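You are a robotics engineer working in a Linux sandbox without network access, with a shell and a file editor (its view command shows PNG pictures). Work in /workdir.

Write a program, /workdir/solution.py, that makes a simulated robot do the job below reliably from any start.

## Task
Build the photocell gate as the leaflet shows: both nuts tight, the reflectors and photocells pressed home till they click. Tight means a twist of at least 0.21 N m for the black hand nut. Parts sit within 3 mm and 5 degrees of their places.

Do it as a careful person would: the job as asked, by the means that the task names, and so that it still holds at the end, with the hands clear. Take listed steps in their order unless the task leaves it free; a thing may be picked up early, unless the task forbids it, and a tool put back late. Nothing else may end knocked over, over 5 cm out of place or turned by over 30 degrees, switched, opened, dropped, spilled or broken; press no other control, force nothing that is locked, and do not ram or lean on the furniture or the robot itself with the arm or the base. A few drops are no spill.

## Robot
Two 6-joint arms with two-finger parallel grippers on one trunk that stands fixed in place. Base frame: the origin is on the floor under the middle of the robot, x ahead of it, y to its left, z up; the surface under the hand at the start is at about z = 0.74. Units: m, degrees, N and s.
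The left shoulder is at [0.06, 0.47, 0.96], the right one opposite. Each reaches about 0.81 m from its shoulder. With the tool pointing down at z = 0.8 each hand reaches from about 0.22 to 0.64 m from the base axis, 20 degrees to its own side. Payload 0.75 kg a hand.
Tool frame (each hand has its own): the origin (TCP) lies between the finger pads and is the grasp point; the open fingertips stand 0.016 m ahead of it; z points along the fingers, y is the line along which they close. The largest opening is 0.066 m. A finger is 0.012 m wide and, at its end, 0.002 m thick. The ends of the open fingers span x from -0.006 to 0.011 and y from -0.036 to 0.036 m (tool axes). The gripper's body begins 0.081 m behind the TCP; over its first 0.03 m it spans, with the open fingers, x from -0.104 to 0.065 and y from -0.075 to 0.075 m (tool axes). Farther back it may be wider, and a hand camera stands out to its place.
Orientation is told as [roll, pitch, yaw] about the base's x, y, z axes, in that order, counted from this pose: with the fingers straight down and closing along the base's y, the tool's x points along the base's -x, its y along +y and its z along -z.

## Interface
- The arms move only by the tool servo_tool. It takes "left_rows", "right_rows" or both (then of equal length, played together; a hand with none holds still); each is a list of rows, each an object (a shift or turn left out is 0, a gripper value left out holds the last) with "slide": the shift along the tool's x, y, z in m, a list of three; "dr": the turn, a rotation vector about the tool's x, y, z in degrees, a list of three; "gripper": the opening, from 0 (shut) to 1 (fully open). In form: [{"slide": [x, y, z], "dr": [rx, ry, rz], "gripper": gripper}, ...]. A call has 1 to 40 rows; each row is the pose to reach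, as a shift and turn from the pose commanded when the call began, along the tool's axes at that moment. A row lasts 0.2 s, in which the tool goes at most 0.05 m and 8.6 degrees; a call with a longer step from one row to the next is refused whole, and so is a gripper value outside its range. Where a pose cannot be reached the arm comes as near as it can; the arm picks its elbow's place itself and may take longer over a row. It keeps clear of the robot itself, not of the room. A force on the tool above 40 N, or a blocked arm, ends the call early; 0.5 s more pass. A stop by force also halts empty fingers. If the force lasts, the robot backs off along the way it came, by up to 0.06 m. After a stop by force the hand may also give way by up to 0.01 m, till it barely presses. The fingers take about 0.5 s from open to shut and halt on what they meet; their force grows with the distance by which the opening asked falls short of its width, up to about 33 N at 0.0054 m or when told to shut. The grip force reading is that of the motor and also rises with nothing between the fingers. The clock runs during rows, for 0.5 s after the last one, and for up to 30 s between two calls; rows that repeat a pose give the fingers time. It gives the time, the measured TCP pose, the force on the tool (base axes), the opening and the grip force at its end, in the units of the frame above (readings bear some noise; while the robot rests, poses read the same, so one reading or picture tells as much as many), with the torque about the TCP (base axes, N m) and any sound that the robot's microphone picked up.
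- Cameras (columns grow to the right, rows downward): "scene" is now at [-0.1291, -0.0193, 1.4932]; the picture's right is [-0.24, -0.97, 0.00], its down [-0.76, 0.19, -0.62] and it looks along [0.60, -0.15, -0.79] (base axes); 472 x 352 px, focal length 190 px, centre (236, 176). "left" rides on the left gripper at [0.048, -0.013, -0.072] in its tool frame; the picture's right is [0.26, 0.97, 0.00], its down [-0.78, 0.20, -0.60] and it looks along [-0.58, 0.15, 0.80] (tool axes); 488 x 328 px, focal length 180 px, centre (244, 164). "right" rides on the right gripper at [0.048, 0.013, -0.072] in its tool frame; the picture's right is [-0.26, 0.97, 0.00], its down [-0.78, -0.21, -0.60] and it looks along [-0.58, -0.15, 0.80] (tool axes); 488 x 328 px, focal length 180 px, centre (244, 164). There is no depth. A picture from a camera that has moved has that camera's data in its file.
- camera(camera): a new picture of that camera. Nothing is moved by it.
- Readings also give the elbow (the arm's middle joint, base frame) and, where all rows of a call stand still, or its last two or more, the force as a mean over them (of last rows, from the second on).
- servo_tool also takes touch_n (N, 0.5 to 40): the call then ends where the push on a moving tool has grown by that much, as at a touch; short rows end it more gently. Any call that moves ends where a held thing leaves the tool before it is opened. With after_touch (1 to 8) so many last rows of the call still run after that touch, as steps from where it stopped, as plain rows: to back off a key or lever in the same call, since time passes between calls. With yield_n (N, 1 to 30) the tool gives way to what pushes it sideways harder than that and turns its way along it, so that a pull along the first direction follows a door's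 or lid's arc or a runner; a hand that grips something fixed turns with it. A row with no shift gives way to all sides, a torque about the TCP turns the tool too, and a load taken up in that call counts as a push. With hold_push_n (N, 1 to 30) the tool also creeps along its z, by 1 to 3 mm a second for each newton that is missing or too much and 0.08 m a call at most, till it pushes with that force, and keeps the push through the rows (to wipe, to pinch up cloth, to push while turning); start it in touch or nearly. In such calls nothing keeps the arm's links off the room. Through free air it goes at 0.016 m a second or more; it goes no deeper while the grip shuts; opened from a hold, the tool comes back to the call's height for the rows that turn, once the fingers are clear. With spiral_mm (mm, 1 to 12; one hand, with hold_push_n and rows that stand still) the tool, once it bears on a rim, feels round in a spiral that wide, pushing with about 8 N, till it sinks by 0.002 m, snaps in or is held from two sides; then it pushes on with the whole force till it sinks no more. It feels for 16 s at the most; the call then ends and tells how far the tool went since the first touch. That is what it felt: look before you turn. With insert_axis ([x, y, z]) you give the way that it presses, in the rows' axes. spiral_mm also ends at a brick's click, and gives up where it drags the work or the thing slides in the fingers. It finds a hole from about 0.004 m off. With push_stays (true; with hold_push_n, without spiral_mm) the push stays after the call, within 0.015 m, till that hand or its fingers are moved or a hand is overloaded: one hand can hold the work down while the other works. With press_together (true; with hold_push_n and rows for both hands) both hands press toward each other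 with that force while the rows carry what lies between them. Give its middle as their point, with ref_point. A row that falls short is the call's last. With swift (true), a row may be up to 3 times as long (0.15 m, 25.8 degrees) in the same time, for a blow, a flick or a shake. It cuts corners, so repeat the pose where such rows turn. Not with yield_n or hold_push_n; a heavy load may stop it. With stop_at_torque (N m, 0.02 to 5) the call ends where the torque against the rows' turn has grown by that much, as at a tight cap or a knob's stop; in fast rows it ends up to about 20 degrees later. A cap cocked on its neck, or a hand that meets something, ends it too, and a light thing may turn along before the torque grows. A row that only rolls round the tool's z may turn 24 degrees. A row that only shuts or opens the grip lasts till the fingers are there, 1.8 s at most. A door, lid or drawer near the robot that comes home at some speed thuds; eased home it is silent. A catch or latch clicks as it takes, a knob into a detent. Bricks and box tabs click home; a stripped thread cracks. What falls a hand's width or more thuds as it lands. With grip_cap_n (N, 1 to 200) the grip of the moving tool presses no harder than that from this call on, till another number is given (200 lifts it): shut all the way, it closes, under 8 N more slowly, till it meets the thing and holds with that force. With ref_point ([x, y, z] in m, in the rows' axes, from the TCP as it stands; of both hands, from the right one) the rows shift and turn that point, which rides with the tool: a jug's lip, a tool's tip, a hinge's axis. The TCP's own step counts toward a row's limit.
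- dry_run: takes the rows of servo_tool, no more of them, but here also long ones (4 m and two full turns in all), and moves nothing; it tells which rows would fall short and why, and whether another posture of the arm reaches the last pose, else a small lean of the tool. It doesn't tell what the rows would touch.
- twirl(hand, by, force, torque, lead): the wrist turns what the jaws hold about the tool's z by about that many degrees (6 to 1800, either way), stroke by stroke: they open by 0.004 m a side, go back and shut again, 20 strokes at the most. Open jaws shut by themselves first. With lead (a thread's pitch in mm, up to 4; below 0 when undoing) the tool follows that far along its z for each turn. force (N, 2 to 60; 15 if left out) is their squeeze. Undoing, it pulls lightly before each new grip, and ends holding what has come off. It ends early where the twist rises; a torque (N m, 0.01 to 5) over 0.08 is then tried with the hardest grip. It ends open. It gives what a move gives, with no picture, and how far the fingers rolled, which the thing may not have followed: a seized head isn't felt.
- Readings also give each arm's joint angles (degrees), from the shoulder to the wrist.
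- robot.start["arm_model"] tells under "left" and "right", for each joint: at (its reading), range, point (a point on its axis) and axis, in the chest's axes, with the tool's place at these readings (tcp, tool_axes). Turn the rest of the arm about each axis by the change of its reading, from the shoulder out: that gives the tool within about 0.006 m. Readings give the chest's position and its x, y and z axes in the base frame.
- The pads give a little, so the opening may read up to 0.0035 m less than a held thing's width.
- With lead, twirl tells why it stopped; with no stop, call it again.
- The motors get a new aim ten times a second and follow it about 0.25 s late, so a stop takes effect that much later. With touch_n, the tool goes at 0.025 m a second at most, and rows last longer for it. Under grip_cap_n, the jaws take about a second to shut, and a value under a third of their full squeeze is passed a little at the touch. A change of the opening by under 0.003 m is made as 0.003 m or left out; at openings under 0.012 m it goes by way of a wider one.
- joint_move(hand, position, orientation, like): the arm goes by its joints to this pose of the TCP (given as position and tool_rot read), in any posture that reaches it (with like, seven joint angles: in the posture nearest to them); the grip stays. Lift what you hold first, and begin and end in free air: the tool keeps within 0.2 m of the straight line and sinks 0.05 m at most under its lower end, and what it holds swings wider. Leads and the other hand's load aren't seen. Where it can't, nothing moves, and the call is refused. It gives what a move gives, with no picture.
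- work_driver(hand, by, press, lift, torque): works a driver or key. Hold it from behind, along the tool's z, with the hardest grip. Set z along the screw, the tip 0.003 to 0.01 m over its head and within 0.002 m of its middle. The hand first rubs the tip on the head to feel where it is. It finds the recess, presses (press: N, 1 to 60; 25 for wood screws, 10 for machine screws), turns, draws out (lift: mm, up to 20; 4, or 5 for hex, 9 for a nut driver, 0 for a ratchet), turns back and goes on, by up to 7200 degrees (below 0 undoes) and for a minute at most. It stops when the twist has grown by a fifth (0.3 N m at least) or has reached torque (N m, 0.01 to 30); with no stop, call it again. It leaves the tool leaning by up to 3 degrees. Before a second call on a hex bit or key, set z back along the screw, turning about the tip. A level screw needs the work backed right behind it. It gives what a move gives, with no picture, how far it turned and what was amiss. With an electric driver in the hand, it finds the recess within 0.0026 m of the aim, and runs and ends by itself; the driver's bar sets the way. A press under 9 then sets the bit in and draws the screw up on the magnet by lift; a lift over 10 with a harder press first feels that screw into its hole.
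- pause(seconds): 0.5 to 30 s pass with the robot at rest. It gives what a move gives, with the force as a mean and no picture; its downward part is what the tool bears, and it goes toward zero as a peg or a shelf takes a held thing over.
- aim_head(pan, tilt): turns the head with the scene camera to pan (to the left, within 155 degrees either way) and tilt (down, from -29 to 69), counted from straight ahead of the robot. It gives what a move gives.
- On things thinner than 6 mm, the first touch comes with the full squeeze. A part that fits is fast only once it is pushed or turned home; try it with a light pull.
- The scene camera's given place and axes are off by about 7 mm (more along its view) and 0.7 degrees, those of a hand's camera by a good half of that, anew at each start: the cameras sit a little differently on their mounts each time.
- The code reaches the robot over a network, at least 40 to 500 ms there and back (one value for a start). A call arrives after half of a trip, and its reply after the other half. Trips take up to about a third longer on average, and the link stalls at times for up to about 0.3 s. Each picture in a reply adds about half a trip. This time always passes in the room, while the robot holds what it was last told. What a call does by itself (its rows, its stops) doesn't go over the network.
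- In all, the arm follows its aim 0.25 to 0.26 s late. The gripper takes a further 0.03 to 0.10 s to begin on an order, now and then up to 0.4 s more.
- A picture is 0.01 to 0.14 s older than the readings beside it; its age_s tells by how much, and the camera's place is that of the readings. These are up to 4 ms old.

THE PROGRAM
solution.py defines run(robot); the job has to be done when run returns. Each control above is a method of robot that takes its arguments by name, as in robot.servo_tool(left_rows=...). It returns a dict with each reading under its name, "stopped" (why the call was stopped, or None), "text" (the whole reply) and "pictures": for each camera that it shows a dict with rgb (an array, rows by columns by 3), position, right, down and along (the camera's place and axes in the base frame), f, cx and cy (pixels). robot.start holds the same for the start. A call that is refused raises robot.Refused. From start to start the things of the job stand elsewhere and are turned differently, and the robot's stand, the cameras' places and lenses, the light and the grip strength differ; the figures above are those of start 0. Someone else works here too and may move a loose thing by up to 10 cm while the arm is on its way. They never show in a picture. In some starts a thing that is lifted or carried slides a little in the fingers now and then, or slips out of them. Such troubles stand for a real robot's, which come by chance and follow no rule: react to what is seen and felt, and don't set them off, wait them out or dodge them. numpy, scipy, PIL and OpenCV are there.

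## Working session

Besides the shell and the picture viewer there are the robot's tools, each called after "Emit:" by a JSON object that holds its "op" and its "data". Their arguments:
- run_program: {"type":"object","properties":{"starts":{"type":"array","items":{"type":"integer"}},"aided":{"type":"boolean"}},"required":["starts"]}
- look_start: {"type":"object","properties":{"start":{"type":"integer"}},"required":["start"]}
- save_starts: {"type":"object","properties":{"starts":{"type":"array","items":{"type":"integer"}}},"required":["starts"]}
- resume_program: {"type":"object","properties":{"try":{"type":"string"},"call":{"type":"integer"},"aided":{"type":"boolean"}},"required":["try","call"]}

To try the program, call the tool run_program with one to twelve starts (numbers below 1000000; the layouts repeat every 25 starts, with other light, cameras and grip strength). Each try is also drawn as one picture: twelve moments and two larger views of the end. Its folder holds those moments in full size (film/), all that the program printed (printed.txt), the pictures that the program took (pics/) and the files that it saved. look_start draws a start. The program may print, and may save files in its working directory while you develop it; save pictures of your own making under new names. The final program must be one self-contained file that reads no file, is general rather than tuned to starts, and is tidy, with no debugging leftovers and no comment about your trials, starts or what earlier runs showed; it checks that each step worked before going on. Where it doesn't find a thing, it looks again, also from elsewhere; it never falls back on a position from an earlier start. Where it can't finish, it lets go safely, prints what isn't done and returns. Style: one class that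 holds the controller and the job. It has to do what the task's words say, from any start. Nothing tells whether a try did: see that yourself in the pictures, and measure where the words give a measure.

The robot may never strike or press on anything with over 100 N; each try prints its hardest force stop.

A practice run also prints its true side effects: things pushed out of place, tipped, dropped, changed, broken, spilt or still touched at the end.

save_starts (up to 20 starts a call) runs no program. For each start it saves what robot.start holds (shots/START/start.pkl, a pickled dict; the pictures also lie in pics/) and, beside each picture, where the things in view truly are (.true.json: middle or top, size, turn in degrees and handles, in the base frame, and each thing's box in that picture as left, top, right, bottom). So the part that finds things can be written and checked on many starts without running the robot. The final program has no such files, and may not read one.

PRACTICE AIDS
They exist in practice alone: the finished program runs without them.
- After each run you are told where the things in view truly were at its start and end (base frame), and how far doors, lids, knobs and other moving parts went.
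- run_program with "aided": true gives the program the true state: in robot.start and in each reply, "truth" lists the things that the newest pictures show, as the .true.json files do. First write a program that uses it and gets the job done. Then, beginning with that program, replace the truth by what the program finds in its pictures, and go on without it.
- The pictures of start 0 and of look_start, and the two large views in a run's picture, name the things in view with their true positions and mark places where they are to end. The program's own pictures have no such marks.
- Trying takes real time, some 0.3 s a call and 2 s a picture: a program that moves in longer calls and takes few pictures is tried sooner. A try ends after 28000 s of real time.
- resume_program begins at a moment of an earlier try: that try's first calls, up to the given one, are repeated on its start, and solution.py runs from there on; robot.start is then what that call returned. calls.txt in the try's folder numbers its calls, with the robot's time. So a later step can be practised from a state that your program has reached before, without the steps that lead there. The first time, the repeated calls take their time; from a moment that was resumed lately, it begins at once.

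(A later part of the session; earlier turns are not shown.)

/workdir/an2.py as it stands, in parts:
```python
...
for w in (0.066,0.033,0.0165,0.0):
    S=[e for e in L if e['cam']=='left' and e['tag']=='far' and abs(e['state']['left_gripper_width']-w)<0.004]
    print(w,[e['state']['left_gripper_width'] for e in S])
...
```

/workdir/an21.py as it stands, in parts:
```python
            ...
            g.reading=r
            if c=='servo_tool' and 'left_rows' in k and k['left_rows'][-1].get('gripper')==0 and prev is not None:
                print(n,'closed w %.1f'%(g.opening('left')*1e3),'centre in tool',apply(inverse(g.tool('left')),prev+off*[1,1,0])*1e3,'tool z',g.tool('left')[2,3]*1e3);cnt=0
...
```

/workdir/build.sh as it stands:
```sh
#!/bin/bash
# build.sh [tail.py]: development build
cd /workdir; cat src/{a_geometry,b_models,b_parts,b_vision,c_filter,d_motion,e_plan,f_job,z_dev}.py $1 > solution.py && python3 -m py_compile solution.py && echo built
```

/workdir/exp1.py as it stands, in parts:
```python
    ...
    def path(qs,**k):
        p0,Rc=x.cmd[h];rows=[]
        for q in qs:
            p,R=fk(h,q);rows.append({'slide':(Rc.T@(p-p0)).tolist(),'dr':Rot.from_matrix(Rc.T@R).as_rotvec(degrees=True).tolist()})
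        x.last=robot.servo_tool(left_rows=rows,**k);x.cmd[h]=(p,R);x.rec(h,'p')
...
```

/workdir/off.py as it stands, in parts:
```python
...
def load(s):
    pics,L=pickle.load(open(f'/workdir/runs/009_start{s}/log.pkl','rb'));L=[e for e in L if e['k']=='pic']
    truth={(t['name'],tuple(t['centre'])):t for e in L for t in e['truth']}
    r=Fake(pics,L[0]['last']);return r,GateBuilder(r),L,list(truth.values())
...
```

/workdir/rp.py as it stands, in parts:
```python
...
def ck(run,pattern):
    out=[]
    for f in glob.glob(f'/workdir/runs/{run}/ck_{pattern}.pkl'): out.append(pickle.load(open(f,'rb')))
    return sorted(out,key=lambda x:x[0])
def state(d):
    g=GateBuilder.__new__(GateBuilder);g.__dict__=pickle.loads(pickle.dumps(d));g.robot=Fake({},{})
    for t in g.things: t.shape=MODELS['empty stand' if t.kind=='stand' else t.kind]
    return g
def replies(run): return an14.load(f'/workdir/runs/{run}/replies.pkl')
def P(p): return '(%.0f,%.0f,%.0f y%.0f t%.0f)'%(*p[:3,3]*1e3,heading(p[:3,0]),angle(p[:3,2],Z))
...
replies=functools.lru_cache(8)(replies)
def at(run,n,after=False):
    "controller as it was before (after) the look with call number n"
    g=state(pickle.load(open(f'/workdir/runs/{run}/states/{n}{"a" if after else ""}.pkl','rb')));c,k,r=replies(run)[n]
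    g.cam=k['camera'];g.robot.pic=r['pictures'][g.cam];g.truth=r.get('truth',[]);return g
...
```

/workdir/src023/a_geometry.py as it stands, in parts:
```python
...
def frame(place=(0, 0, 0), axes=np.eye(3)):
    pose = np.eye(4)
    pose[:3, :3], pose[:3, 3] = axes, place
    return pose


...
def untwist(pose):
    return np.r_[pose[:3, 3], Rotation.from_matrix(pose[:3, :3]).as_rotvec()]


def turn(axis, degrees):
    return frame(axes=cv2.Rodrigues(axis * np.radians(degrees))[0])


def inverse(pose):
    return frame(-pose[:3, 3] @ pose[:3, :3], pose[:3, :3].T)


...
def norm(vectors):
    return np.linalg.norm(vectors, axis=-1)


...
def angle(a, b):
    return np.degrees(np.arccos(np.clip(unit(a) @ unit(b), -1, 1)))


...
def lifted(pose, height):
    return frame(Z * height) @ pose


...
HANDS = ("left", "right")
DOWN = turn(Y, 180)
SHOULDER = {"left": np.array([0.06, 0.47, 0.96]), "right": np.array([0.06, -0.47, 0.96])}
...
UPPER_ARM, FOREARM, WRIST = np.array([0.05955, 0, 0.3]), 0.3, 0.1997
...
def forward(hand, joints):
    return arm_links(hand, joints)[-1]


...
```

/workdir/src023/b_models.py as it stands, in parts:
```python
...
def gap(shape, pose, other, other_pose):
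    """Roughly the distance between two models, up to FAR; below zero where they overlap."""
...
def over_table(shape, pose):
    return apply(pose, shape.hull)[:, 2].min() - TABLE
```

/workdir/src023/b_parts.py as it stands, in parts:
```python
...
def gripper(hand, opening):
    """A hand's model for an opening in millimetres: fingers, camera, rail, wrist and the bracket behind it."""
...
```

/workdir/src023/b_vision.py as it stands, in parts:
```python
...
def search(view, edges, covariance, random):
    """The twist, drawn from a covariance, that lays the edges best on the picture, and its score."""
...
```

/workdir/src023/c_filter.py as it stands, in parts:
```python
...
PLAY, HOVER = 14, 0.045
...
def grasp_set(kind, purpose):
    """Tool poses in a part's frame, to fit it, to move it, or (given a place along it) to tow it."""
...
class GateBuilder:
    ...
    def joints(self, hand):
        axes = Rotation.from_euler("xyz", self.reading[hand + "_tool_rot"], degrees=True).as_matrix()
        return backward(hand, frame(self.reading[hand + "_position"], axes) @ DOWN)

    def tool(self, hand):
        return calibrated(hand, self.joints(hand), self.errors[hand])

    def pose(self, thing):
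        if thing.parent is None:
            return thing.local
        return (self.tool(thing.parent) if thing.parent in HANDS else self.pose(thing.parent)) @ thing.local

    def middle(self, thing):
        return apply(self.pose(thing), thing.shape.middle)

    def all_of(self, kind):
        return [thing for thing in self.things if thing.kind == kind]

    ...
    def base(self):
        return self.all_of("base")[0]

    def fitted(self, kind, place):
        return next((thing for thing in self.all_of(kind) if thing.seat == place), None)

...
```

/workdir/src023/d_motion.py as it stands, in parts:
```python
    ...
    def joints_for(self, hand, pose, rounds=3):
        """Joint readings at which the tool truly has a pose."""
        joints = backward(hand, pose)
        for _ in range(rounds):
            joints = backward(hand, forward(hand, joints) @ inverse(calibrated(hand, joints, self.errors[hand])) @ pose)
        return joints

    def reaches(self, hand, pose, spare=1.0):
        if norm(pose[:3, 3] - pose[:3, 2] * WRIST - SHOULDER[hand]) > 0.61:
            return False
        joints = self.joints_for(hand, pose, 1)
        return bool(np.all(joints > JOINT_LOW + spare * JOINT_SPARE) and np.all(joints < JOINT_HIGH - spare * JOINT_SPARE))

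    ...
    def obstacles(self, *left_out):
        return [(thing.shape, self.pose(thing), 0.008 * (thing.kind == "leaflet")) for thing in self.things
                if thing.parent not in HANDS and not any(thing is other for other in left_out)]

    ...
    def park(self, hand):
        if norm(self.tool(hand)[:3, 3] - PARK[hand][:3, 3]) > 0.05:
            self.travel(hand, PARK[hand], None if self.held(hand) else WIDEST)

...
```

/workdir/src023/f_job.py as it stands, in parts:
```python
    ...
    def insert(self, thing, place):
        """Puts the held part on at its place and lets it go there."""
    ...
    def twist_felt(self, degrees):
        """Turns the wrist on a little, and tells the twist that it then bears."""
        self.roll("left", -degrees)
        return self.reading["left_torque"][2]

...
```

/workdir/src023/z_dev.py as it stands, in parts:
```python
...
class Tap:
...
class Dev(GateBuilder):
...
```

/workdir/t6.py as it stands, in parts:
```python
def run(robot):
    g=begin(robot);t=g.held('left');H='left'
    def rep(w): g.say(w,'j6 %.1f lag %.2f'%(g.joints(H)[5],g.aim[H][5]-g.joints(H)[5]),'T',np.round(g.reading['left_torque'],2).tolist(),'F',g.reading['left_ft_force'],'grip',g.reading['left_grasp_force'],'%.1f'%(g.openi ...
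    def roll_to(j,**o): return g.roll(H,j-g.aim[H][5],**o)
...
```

View /tmp/m.png

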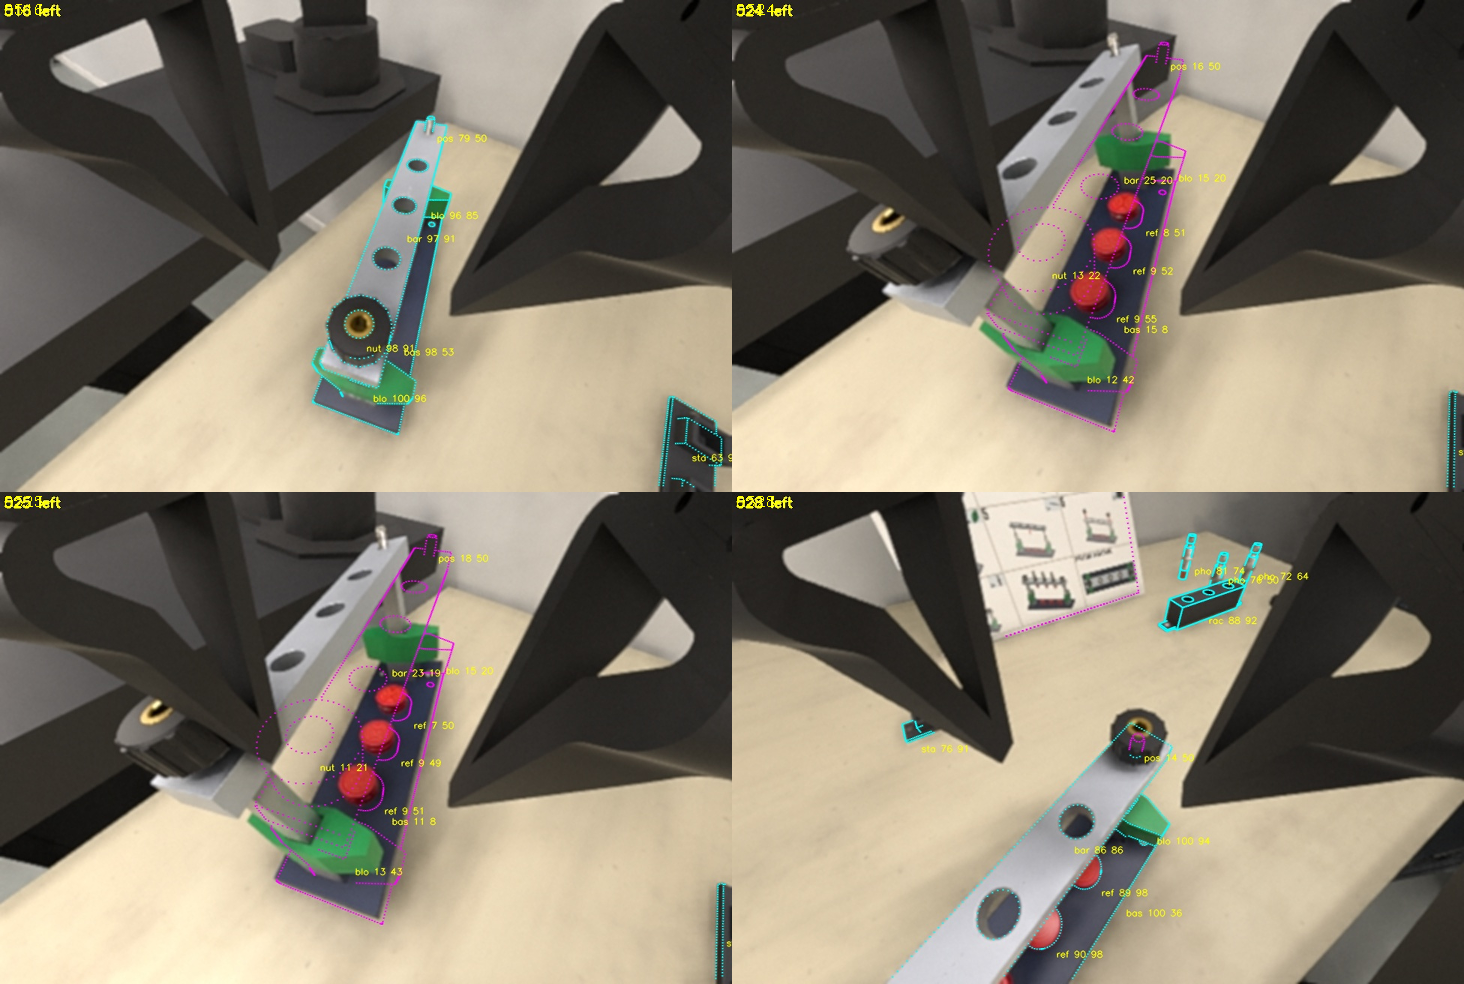

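```bash
cd /workdir && export OMP_NUM_THREADS=1 OPENBLAS_NUM_THREADS=1 && python3 - <<'E'
from rp import *
run='023_start17'
R=replies(run)
g=at(run,516,True)
print('base',P(g.base.local)); nut=g.fitted('nut',-108); print('nut',g.middle(nut))
for n in range(509,528):
    c,k,r=R[n]
    if c=='camera': print(n,'camera');continue
    g.reading={**g.reading,**r}
    rows=k.get('left_rows',[])
    print(n,c,len(rows),{a:b for a,b in k.items() if 'rows' not in a},'last',np.round(rows[-1]['slide'],3),np.round(rows[-1]['dr']),rows[-1].get('gripper'),'tcp',g.tool('left')[:3,3]*1e3,'q',g.joints('left'),'F',r['left_ft_force'],r['left_torque'],r['left_gripper_width'],r['stopped'])
E
```

```text
base (327,256,742 y111 t0)
nut [0.37 0.15 0.9 ]
509 servo_tool 20 {'stop_at_torque': 0.15} last [0. 0. 0.] [  0.  -0. 137.] None tcp [365.68 158.5  913.23] q [  46.77   20.35   91.44   -2.67   68.7  -159.24] F [0.5, -2.2, 0.3] [-0.22, -0.21, 0.17] 0.0273 None
510 servo_tool 3 {'grip_cap_n': 200} last [0. 0. 0.] [0. 0. 0.] 0.6666666666666666 tcp [363.92 160.63 913.13] q [  46.74   20.38   91.43   -2.68   69.51 -159.9 ] F [-1.6, 1.2, 0.4] [-0.1, -0.02, 0.11] 0.0444 None
511 servo_tool 7 {} last [ 0.   -0.   -0.06] [-0.  1. -0.] None tcp [363.13 160.23 957.72] q [  46.79   17.7    86.6    -2.47   76.99 -159.84] F [-0.9, 0.8, -5.7] [-0.07, -0.12, 0.06] 0.0444 None
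512 servo_tool 3 {'grip_cap_n': 200} last [0. 0. 0.] [0. 0. 0.] 1.0 tcp [363.22 160.25 959.59] q [  46.85   17.52   86.5    -2.64   77.12 -159.84] F [0.0, 0.5, -5.6] [-0.09, -0.07, -0.03] 0.066 None
513 camera
514 servo_tool 40 {} last [0. 0. 0.] [ 0.  0. 40.] None tcp [364.08 159.54 962.59] q [ 46.91  17.35  86.17  -2.64  77.33 159.47] F [1.6, 0.5, -1.9] [0.01, 0.07, -0.12] 0.066 None
515 servo_tool 1 {} last [0. 0. 0.] [0. 0. 0.] None tcp [364.19 159.45 962.8 ] q [ 46.89  17.31  86.18  -2.6   77.26 159.65] F [0.8, 0.8, -1.9] [0.0, 0.02, -0.14] 0.066 None
516 camera
517 servo_tool 9 {} last [0.   0.01 0.05] [-0. -1.  1.] None tcp [366.36 154.53 924.89] q [ 47.32  20.07  89.51  -3.1   70.83 160.12] F [1.4, 0.5, 3.5] [0.03, 0.1, -0.01] 0.066 None
518 servo_tool 6 {} last [0.   0.   0.02] [-0.  0.  0.] None tcp [366.09 154.03 903.99] q [ 47.32  21.57  91.42  -2.97  67.49 160.14] F [0.5, 0.3, 2.0] [0.11, -0.01, -0.14] 0.066 None
519 servo_tool 6 {'grip_cap_n': 12} last [0. 0. 0.] [0. 0. 0.] 0.0 tcp [364.37 153.61 901.89] q [ 47.51  21.71  91.62  -2.94  67.37 160.32] F [-1.4, 1.6, 0.2] [-0.03, -0.16, 0.01] 0.0282 None
520 servo_tool 40 {'stop_at_torque': 0.09} last [0. 0. 0.] [ -0.   0. -40.] None tcp [365.   155.74 901.47] q [  47.22   21.66   91.79   -3.03   67.36 -159.18] F [-2.2, 2.1, -1.1] [-0.08, -0.15, 0.11] 0.0276 None
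521 servo_tool 1 {'stop_at_torque': 0.09} last [0. 0. 0.] [0. 0. 0.] None tcp [365.01 155.64 901.47] q [  47.23   21.67   91.77   -3.03   67.37 -159.27] F [0.3, -0.4, 1.2] [0.07, 0.08, 0.1] 0.0276 None
522 servo_tool 3 {'grip_cap_n': 200} last [0. 0. 0.] [0. 0. 0.] 1.0 tcp [364.91 155.54 901.47] q [  47.25   21.67   91.77   -3.03   67.37 -159.25] F [0.5, 0.0, 0.0] [0.08, 0.05, 0.07] 0.0654 None
523 servo_tool 40 {} last [0. 0. 0.] [ 0. -0. 40.] None tcp [377.05 167.1  901.29] q [ 45.45  21.62  91.88  -3.79  67.18 159.39] F [3.3, 4.5, 1.4] [-0.09, -0.07, -0.15] 0.0648 None
524 camera
525 camera
526 servo_tool 10 {} last [-0.01 -0.02 -0.06] [ 1.  1. -1.] None tcp [376.21 167.64 944.43] q [ 45.53  18.78  87.58  -3.79  74.5  159.61] F [-0.7, 0.0, -5.6] [-0.05, -0.12, 0.1] 0.0654 None
527 servo_tool 27 {} last [-0.05  0.02 -0.  ] [ -0.   1. 160.] 1.0 tcp [342.15 196.17 954.79] q [45.58  9.18 99.47 -3.16 70.98 -0.89] F [6.4, -7.6, 0.5] [0.05, 0.1, 0.13] 0.0654 None
```

```bash
cd /workdir && for r in runs/022_* runs/023_*; do echo $r $(stat -c %y $r/states/2.pkl $r/log.txt $r/film.png 2>/dev/null | cut -c12-19) $(ls $r/pics | grep -c png); done; nproc; free -m
```

```text
runs/022_start0 00:00:00 174
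runs/022_start1 00:00:00 201
runs/022_start2 00:00:00 200
runs/022_start4 00:00:00 187
runs/022_start6 00:00:00 199
runs/022_start7 00:00:00 245
runs/023_start11 17:49:36 00:00:00 497
runs/023_start12 15:32:50 00:00:00 142
runs/023_start14 15:47:10 00:00:00 154
runs/023_start17 16:05:51 00:00:00 210
runs/023_start22 15:18:06 00:00:00 68
runs/023_start8 15:49:28 00:00:00 147
2
               total        used        free      shared  buff/cache   available
Mem:            3984         364        2851          13        1009        3620
Swap:              0           0           0
```

```bash
cd /workdir && cat > exp5.py <<'E'

def run(robot):
    g=Dev(Tap(robot));out=[]
    for h in HANDS: g.park(h)
    for hand,s in (('right',-1),('left',1)):
        start=inverse(forward(hand,g.aim[hand]))
        for y in ((0.0,0.12,0.25,0.35) if hand=='right' else (0.12,)):
          for z in (0.755,0.78,0.8,0.85,0.9):
            for yaw,lean in ((0,0),(90,0),(-90,0),(180,0),(45,0),(0,20),(0,-20)):
                if y!=0.12 and (yaw,lean) not in ((0,0),(90,0)): continue
                poses=[frame([x,s*y,z])@turn(Y,lean)@turn(Z,yaw)@DOWN for x in np.arange(0.32,0.125,-0.005)]
                rows=[dict(slide=c[:3].tolist(),dr=np.degrees(c[3:]).tolist()) for c in (untwist(start@p) for p in poses)]
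                try: t=robot.dry_run(**{hand+'_rows':rows})['text']
                except robot.Refused as e: t='REFUSED '+str(e)
                out.append((hand,y,z,yaw,lean,t))
    pickle.dump(out,open('dry.pkl','wb'));print(len(out),out[0][-1][:1500])
E
./build.sh exp5.py
```

```text
built
```

Emit:
{"op": "run_program", "data": {"starts": [12], "aided": true}}

```text
start 12: the program ran to its end; ended at 22 s after 104 calls; force stops 0; side effects: none; picture: runs/024_start12/film.png
truly, at the start (base frame, m): gate base middle [0.392, 0.091, 0.759], turned -55.0 degrees; gate post middle [0.56, 0.296, 0.816], turned -90.0 degrees; guide block middle [0.629, 0.252, 0.755], turned 110.0 degrees; gate post middle [0.56, 0.244, 0.816], turned -90.0 degrees; guide block middle [0.562, 0.41, 0.755], turned 97.0 degrees; cross bar middle [0.58, 0.035, 0.747], turned -90.0 degrees; black hand nut middle [0.227, -0.122, 0.748], turned -126.0 degrees; black hand nut middle [0.311, -0.114, 0.748], turned -67.0 degrees; barrel photocell middle [0.459, -0.15, 0.783], turned -15.0 degrees; barrel photocell middle [0.294, -0.311, 0.783], turned -2.0 degrees; reflector middle [0.397, -0.089, 0.747], turned 77.0 degrees; barrel photocell middle [0.642, -0.032, 0.783], turned -105.0 degrees; reflector middle [0.635, -0.17, 0.747], turned -133.0 degrees
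truly, at the end (base frame, m): gate base middle [0.392, 0.091, 0.759], turned -55.0 degrees; gate post middle [0.56, 0.296, 0.816], turned -90.0 degrees; guide block middle [0.629, 0.252, 0.755], turned 110.0 degrees; gate post middle [0.56, 0.244, 0.816], turned -90.0 degrees; guide block middle [0.562, 0.41, 0.755], turned 97.0 degrees; cross bar middle [0.58, 0.035, 0.747], turned -90.0 degrees; black hand nut middle [0.227, -0.122, 0.748], turned -126.0 degrees; black hand nut middle [0.311, -0.114, 0.748], turned -67.0 degrees; barrel photocell middle [0.459, -0.15, 0.783], turned -15.0 degrees; reflector middle [0.597, -0.389, 0.747], turned -111.0 degrees; barrel photocell middle [0.294, -0.311, 0.783], turned -2.0 degrees; reflector middle [0.397, -0.089, 0.747], turned 77.0 degrees; barrel photocell middle [0.642, -0.032, 0.783], turned -105.0 degrees
100 right hand would fall short: row 18, 19, 20, 21, 22, 23, 24, 25, 26, 27, 28, 29, 30, 31, 32, 33, 34, 35, 36, 37, 38, 39 (row 18: the arm would meet the robot's body; short by 0.005 m and 0.0 degrees; no clear posture reaches the last pose from here)
```

```bash
cd /workdir && python3 - <<'E'
import pickle,re
for hand,y,z,yaw,lean,t in pickle.load(open('runs/024_start12/dry.pkl','rb')):
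    m=re.search(r'\(row (\d+): ([^;]*)',t)
    print(hand[0],y,z,yaw,lean,(f'x={0.32-0.005*(int(m[1])-1):.3f}',m[2][-22:]) if m else t[:40],end=' | ')
E
python3 - <<'E'
import sys;sys.path.insert(0,'/workdir')
from rp import *
for r in ['022_start0','022_start1','022_start7','023_start11','023_start12','023_start17','023_start22']:
    g=state(ck(r,'reflector-52*')[0][1]);e=g.table_edge
    print(r,[tuple(np.round(x,3)) for x in e if max(abs(x[0]),abs(x[1]))>.95])
E
```

```text
r 0.0 0.755 0 0 ('x=0.235', " meet the robot's body") | r 0.0 0.755 90 0 ('x=0.250', " meet the robot's body") | r 0.0 0.78 0 0 ('x=0.200', " meet the robot's body") | r 0.0 0.78 90 0 ('x=0.230', " meet the robot's body") | r 0.0 0.8 0 0 ('x=0.190', " meet the robot's body") | r 0.0 0.8 90 0 ('x=0.230', " meet the robot's body") | r 0.0 0.85 0 0 ('x=0.180', " meet the robot's body") | r 0.0 0.85 90 0 ('x=0.210', " meet the robot's body") | r 0.0 0.9 0 0 every row is in reach | r 0.0 0.9 90 0 every row is in reach | r 0.12 0.755 0 0 ('x=0.235', " meet the robot's body") | r 0.12 0.755 90 0 ('x=0.250', " meet the robot's body") | r 0.12 0.755 -90 0 ('x=0.250', " meet the robot's body") | r 0.12 0.755 180 0 ('x=0.200', " meet the robot's body") | r 0.12 0.755 45 0 ('x=0.235', " meet the robot's body") | r 0.12 0.755 0 20 ('x=0.185', " meet the robot's body") | r 0.12 0.755 0 -20 ('x=0.260', " meet the robot's body") | r 0.12 0.78 0 0 ('x=0.200', " meet the robot's body") | r 0.12 0.78 90 0 ('x=0.230', " meet the robot's body") | r 0.12 0.78 -90 0 ('x=0.230', " meet the robot's body") | r 0.12 0.78 180 0 ('x=0.200', " meet the robot's body") | r 0.12 0.78 45 0 ('x=0.235', " meet the robot's body") | r 0.12 0.78 0 20 ('x=0.185', " meet the robot's body") | r 0.12 0.78 0 -20 ('x=0.260', " meet the robot's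 body") | r 0.12 0.8 0 0 ('x=0.190', " meet the robot's body") | r 0.12 0.8 90 0 ('x=0.230', " meet the robot's body") | r 0.12 0.8 -90 0 ('x=0.230', " meet the robot's body") | r 0.12 0.8 180 0 ('x=0.190', " meet the robot's body") | r 0.12 0.8 45 0 ('x=0.225', " meet the robot's body") | r 0.12 0.8 0 20 ('x=0.185', " meet the robot's body") | r 0.12 0.8 0 -20 ('x=0.215', " meet the robot's body") | r 0.12 0.85 0 0 ('x=0.180', " meet the robot's body") | r 0.12 0.85 90 0 ('x=0.210', " meet the robot's body") | r 0.12 0.85 -90 0 ('x=0.210', " meet the robot's body") | r 0.12 0.85 180 0 ('x=0.175', " meet the robot's body") | r 0.12 0.85 45 0 ('x=0.205', " meet the robot's body") | r 0.12 0.85 0 20 ('x=0.180', " meet the robot's body") | r 0.12 0.85 0 -20 ('x=0.175', " meet the robot's body") | r 0.12 0.9 0 0 every row is in reach | r 0.12 0.9 90 0 every row is in reach | r 0.12 0.9 -90 0 every row is in reach | r 0.12 0.9 180 0 every row is in reach | r 0.12 0.9 45 0 every row is in reach | r 0.12 0.9 0 20 every row is in reach | r 0.12 0.9 0 -20 every row is in reach | r 0.25 0.755 0 0 ('x=0.235', " meet the robot's body") | r 0.25 0.755 90 0 ('x=0.250', " meet the robot's body") | r 0.25 0.78 0 0 ('x=0.200', " meet the robot's body") | r 0.25 0.78 90 0 ('x=0.230', " meet the robot's body") | r 0.25 0.8 0 0 ('x=0.190', " meet the robot's body") | r 0.25 0.8 90 0 ('x=0.230', " meet the robot's body") | r 0.25 0.85 0 0 ('x=0.180', " meet the robot's body") | r 0.25 0.85 90 0 ('x=0.210', " meet the robot's body") | r 0.25 0.9 0 0 every row is in reach | r 0.25 0.9 90 0 every row is in reach | r 0.35 0.755 0 0 ('x=0.235', " meet the robot's body") | r 0.35 0.755 90 0 ('x=0.250', " meet the robot's body") | r 0.35 0.78 0 0 ('x=0.200', " meet the robot's body") | r 0.35 0.78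 90 0 ('x=0.230', " meet the robot's body") | r 0.35 0.8 0 0 ('x=0.190', " meet the robot's body") | r 0.35 0.8 90 0 ('x=0.230', " meet the robot's body") | r 0.35 0.85 0 0 ('x=0.180', " meet the robot's body") | r 0.35 0.85 90 0 ('x=0.210', " meet the robot's body") | r 0.35 0.9 0 0 ('x=0.130', " meet the robot's body") | r 0.35 0.9 90 0 every row is in reach | l 0.12 0.755 0 0 ('x=0.235', " meet the robot's body") | l 0.12 0.755 90 0 ('x=0.250', " meet the robot's body") | l 0.12 0.755 -90 0 ('x=0.250', " meet the robot's body") | l 0.12 0.755 180 0 ('x=0.200', " meet the robot's body") | l 0.12 0.755 45 0 ('x=0.235', " meet the robot's body") | l 0.12 0.755 0 20 ('x=0.185', " meet the robot's body") | l 0.12 0.755 0 -20 ('x=0.260', " meet the robot's body") | l 0.12 0.78 0 0 ('x=0.200', " meet the robot's body") | l 0.12 0.78 90 0 ('x=0.230', " meet the robot's body") | l 0.12 0.78 -90 0 ('x=0.230', " meet the robot's body") | l 0.12 0.78 180 0 ('x=0.200', " meet the robot's body") | l 0.12 0.78 45 0 ('x=0.235', " meet the robot's body") | l 0.12 0.78 0 20 ('x=0.185', " meet the robot's body") | l 0.12 0.78 0 -20 ('x=0.260', " meet the robot's body") | l 0.12 0.8 0 0 ('x=0.190', " meet the robot's body") | l 0.12 0.8 90 0 ('x=0.230', " meet the robot's body") | l 0.12 0.8 -90 0 ('x=0.230', " meet the robot's body") | l 0.12 0.8 180 0 ('x=0.190', " meet the robot's body") | l 0.12 0.8 45 0 ('x=0.225', " meet the robot's body") | l 0.12 0.8 0 20 ('x=0.185', " meet the robot's body") | l 0.12 0.8 0 -20 ('x=0.215', " meet the robot's body") | l 0.12 0.85 0 0 ('x=0.180', " meet the robot's body") | l 0.12 0.85 90 0 ('x=0.210', " meet the robot's body") | l 0.12 0.85 -90 0 ('x=0.210', " meet the robot's body") | l 0.12 0.85 180 0 ('x=0.175', " meet the robot's body") | l 0.12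 0.85 45 0 ('x=0.205', " meet the robot's body") | l 0.12 0.85 0 20 ('x=0.180', " meet the robot's body") | l 0.12 0.85 0 -20 ('x=0.175', " meet the robot's body") | l 0.12 0.9 0 0 every row is in reach | l 0.12 0.9 90 0 every row is in reach | l 0.12 0.9 -90 0 every row is in reach | l 0.12 0.9 180 0 every row is in reach | l 0.12 0.9 45 0 every row is in reach | l 0.12 0.9 0 20 every row is in reach | l 0.12 0.9 0 -20 every row is in reach | 022_start0 [(np.float64(-0.016), np.float64(-1.0), np.float64(-0.565)), (np.float64(1.0), np.float64(-0.01), np.float64(-0.962)), (np.float64(-1.0), np.float64(0.004), np.float64(0.226)), (np.float64(-0.029), np.float64(1.0), np.float64(-0.647))]
022_start1 [(np.float64(-0.009), np.float64(1.0), np.float64(-0.605)), (np.float64(1.0), np.float64(0.009), np.float64(-0.922)), (np.float64(-1.0), np.float64(-0.001), np.float64(0.22)), (np.float64(-0.017), np.float64(-1.0), np.float64(-0.58))]
022_start7 [(np.float64(-0.013), np.float64(-1.0), np.float64(-0.595)), (np.float64(1.0), np.float64(-0.001), np.float64(-0.918)), (np.float64(-1.0), np.float64(0.001), np.float64(0.209)), (np.float64(0.002), np.float64(1.0), np.float64(-0.613))]
023_start11 [(np.float64(-0.012), np.float64(-1.0), np.float64(-0.562)), (np.float64(1.0), np.float64(-0.022), np.float64(-0.945)), (np.float64(-1.0), np.float64(0.015), np.float64(0.227)), (np.float64(-0.004), np.float64(1.0), np.float64(-0.651))]
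023_start12 [(np.float64(-0.012), np.float64(-1.0), np.float64(-0.576)), (np.float64(1.0), np.float64(-0.001), np.float64(-0.928)), (np.float64(-1.0), np.float64(0.001), np.float64(0.224)), (np.float64(0.001), np.float64(1.0), np.float64(-0.612))]
023_start17 [(np.float64(-0.02), np.float64(1.0), np.float64(-0.633)), (np.float64(1.0), np.float64(-0.001), np.float64(-0.998)), (np.float64(-1.0), np.float64(-0.002), np.float64(0.225)), (np.float64(-0.015), np.float64(-1.0), np.float64(-0.563))]
023_start22 [(np.float64(-0.007), np.float64(1.0), np.float64(-0.632)), (np.float64(1.0), np.float64(-0.0), np.float64(-0.934)), (np.float64(-1.0), np.float64(-0.006), np.float64(0.228)), (np.float64(-0.004), np.float64(-1.0), np.float64(-0.573))]
```

```bash
cd /workdir && export OMP_NUM_THREADS=1 OPENBLAS_NUM_THREADS=1 && grep -h "Setback" runs/02[0-3]*/printed.txt | sort | uniq -c; grep -c "out of reach" runs/023*/log.txt; grep -h "tow \|survey" runs/023_start22/log.txt | cut -c1-500; python3 - <<'E'
from rp import *
g=state(ck('023_start22','block108*')[0][1])
t=[t for t in g.all_of('block') if t.seat is None][0]
print(P(g.pose(t)),t.trust)
obs=g.obstacles(t);gs=grasp_set('block','move');tools=g.pose(t)@gs.poses
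for hand in HANDS:
  for k,tool in enumerate(tools):
    if tool[2,2]<-.45 and gs.costs[k]==0:
        w=norm(tool[:3,3]-tool[:3,2]*WRIST-SHOULDER[hand])
        if w<.61:
            shape=gripper(hand,28+PLAY)
            print(hand,'lean %.0f'%angle(tool[:3,2],-Z),'w %.3f'%w,g.joints_for(hand,tool).round(),g.reaches(hand,tool),g.reaches(hand,lifted(tool,HOVER),.5),'table %.1f'%(over_table(shape,tool)*1e3),[(o.kind,round(gap(shape,tool,o.shape,g.pose(o))*1e3)) for o in g.things if o is not t and gap(shape,tool,o.shape,g.pose(o))<.01])
E
```

```text
     12 Setback: no block can be got hold of
      1 Setback: the bar slipped out of the fingers
      1 Setback: the base slipped out of the fingers
      1 Setback: the block is not where it was
      1 Setback: the block slipped out of the fingers
      2 Setback: the fingers did not close well on the nut
     10 Setback: the fingers did not close well on the photocell
     13 Setback: the nut does not get tight
      1 Setback: the nut does not go on
      1 Setback: the nut is not on its stud
     24 Setback: the nut is not where it was
      3 Setback: the photocell does not go on
     12 Setback: the photocell is not where it was
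      3 Setback: the reflector is not where it was
      9 Setback: there is no room to put down the nut
runs/023_start11/log.txt:0
runs/023_start12/log.txt:54
runs/023_start14/log.txt:0
runs/023_start17/log.txt:0
runs/023_start22/log.txt:0
runs/023_start8/log.txt:0
[27 61s] survey [] bas(490,62,741 y80 t0)t3 pos(565,250,745 y91 t0)t3 pos(565,303,745 y91 t0)t3 bar(586,41,740 y90 t0)t3 blo(407,343,740 y81 t0)t2 blo(639,102,740 y77 t0)t3 ref(255,-8,740 y0 t0)t3 ref(402,-353,740 y-0 t0)t2 ref(603,-375,740 y0 t0)t3 nut(256,-158,740 y0 t0)t1 nut(677,-308,740 y-1 t0)t3 pho(537,-253,740 y-0 t0)t3 pho(466,-195,740 y0 t0)t3 pho(329,-54,740 y0 t0)t3
[27 61s] tow base (490,62,741 y80 t0) 25.6 ('left', '(349,324,741 y117 t0)', ['block'])
[42 88s] tow base (490,62,741 y80 t0) 25.6 ('left', '(349,324,741 y117 t0)', [])
(640,102,740 y77 t0) 3
```

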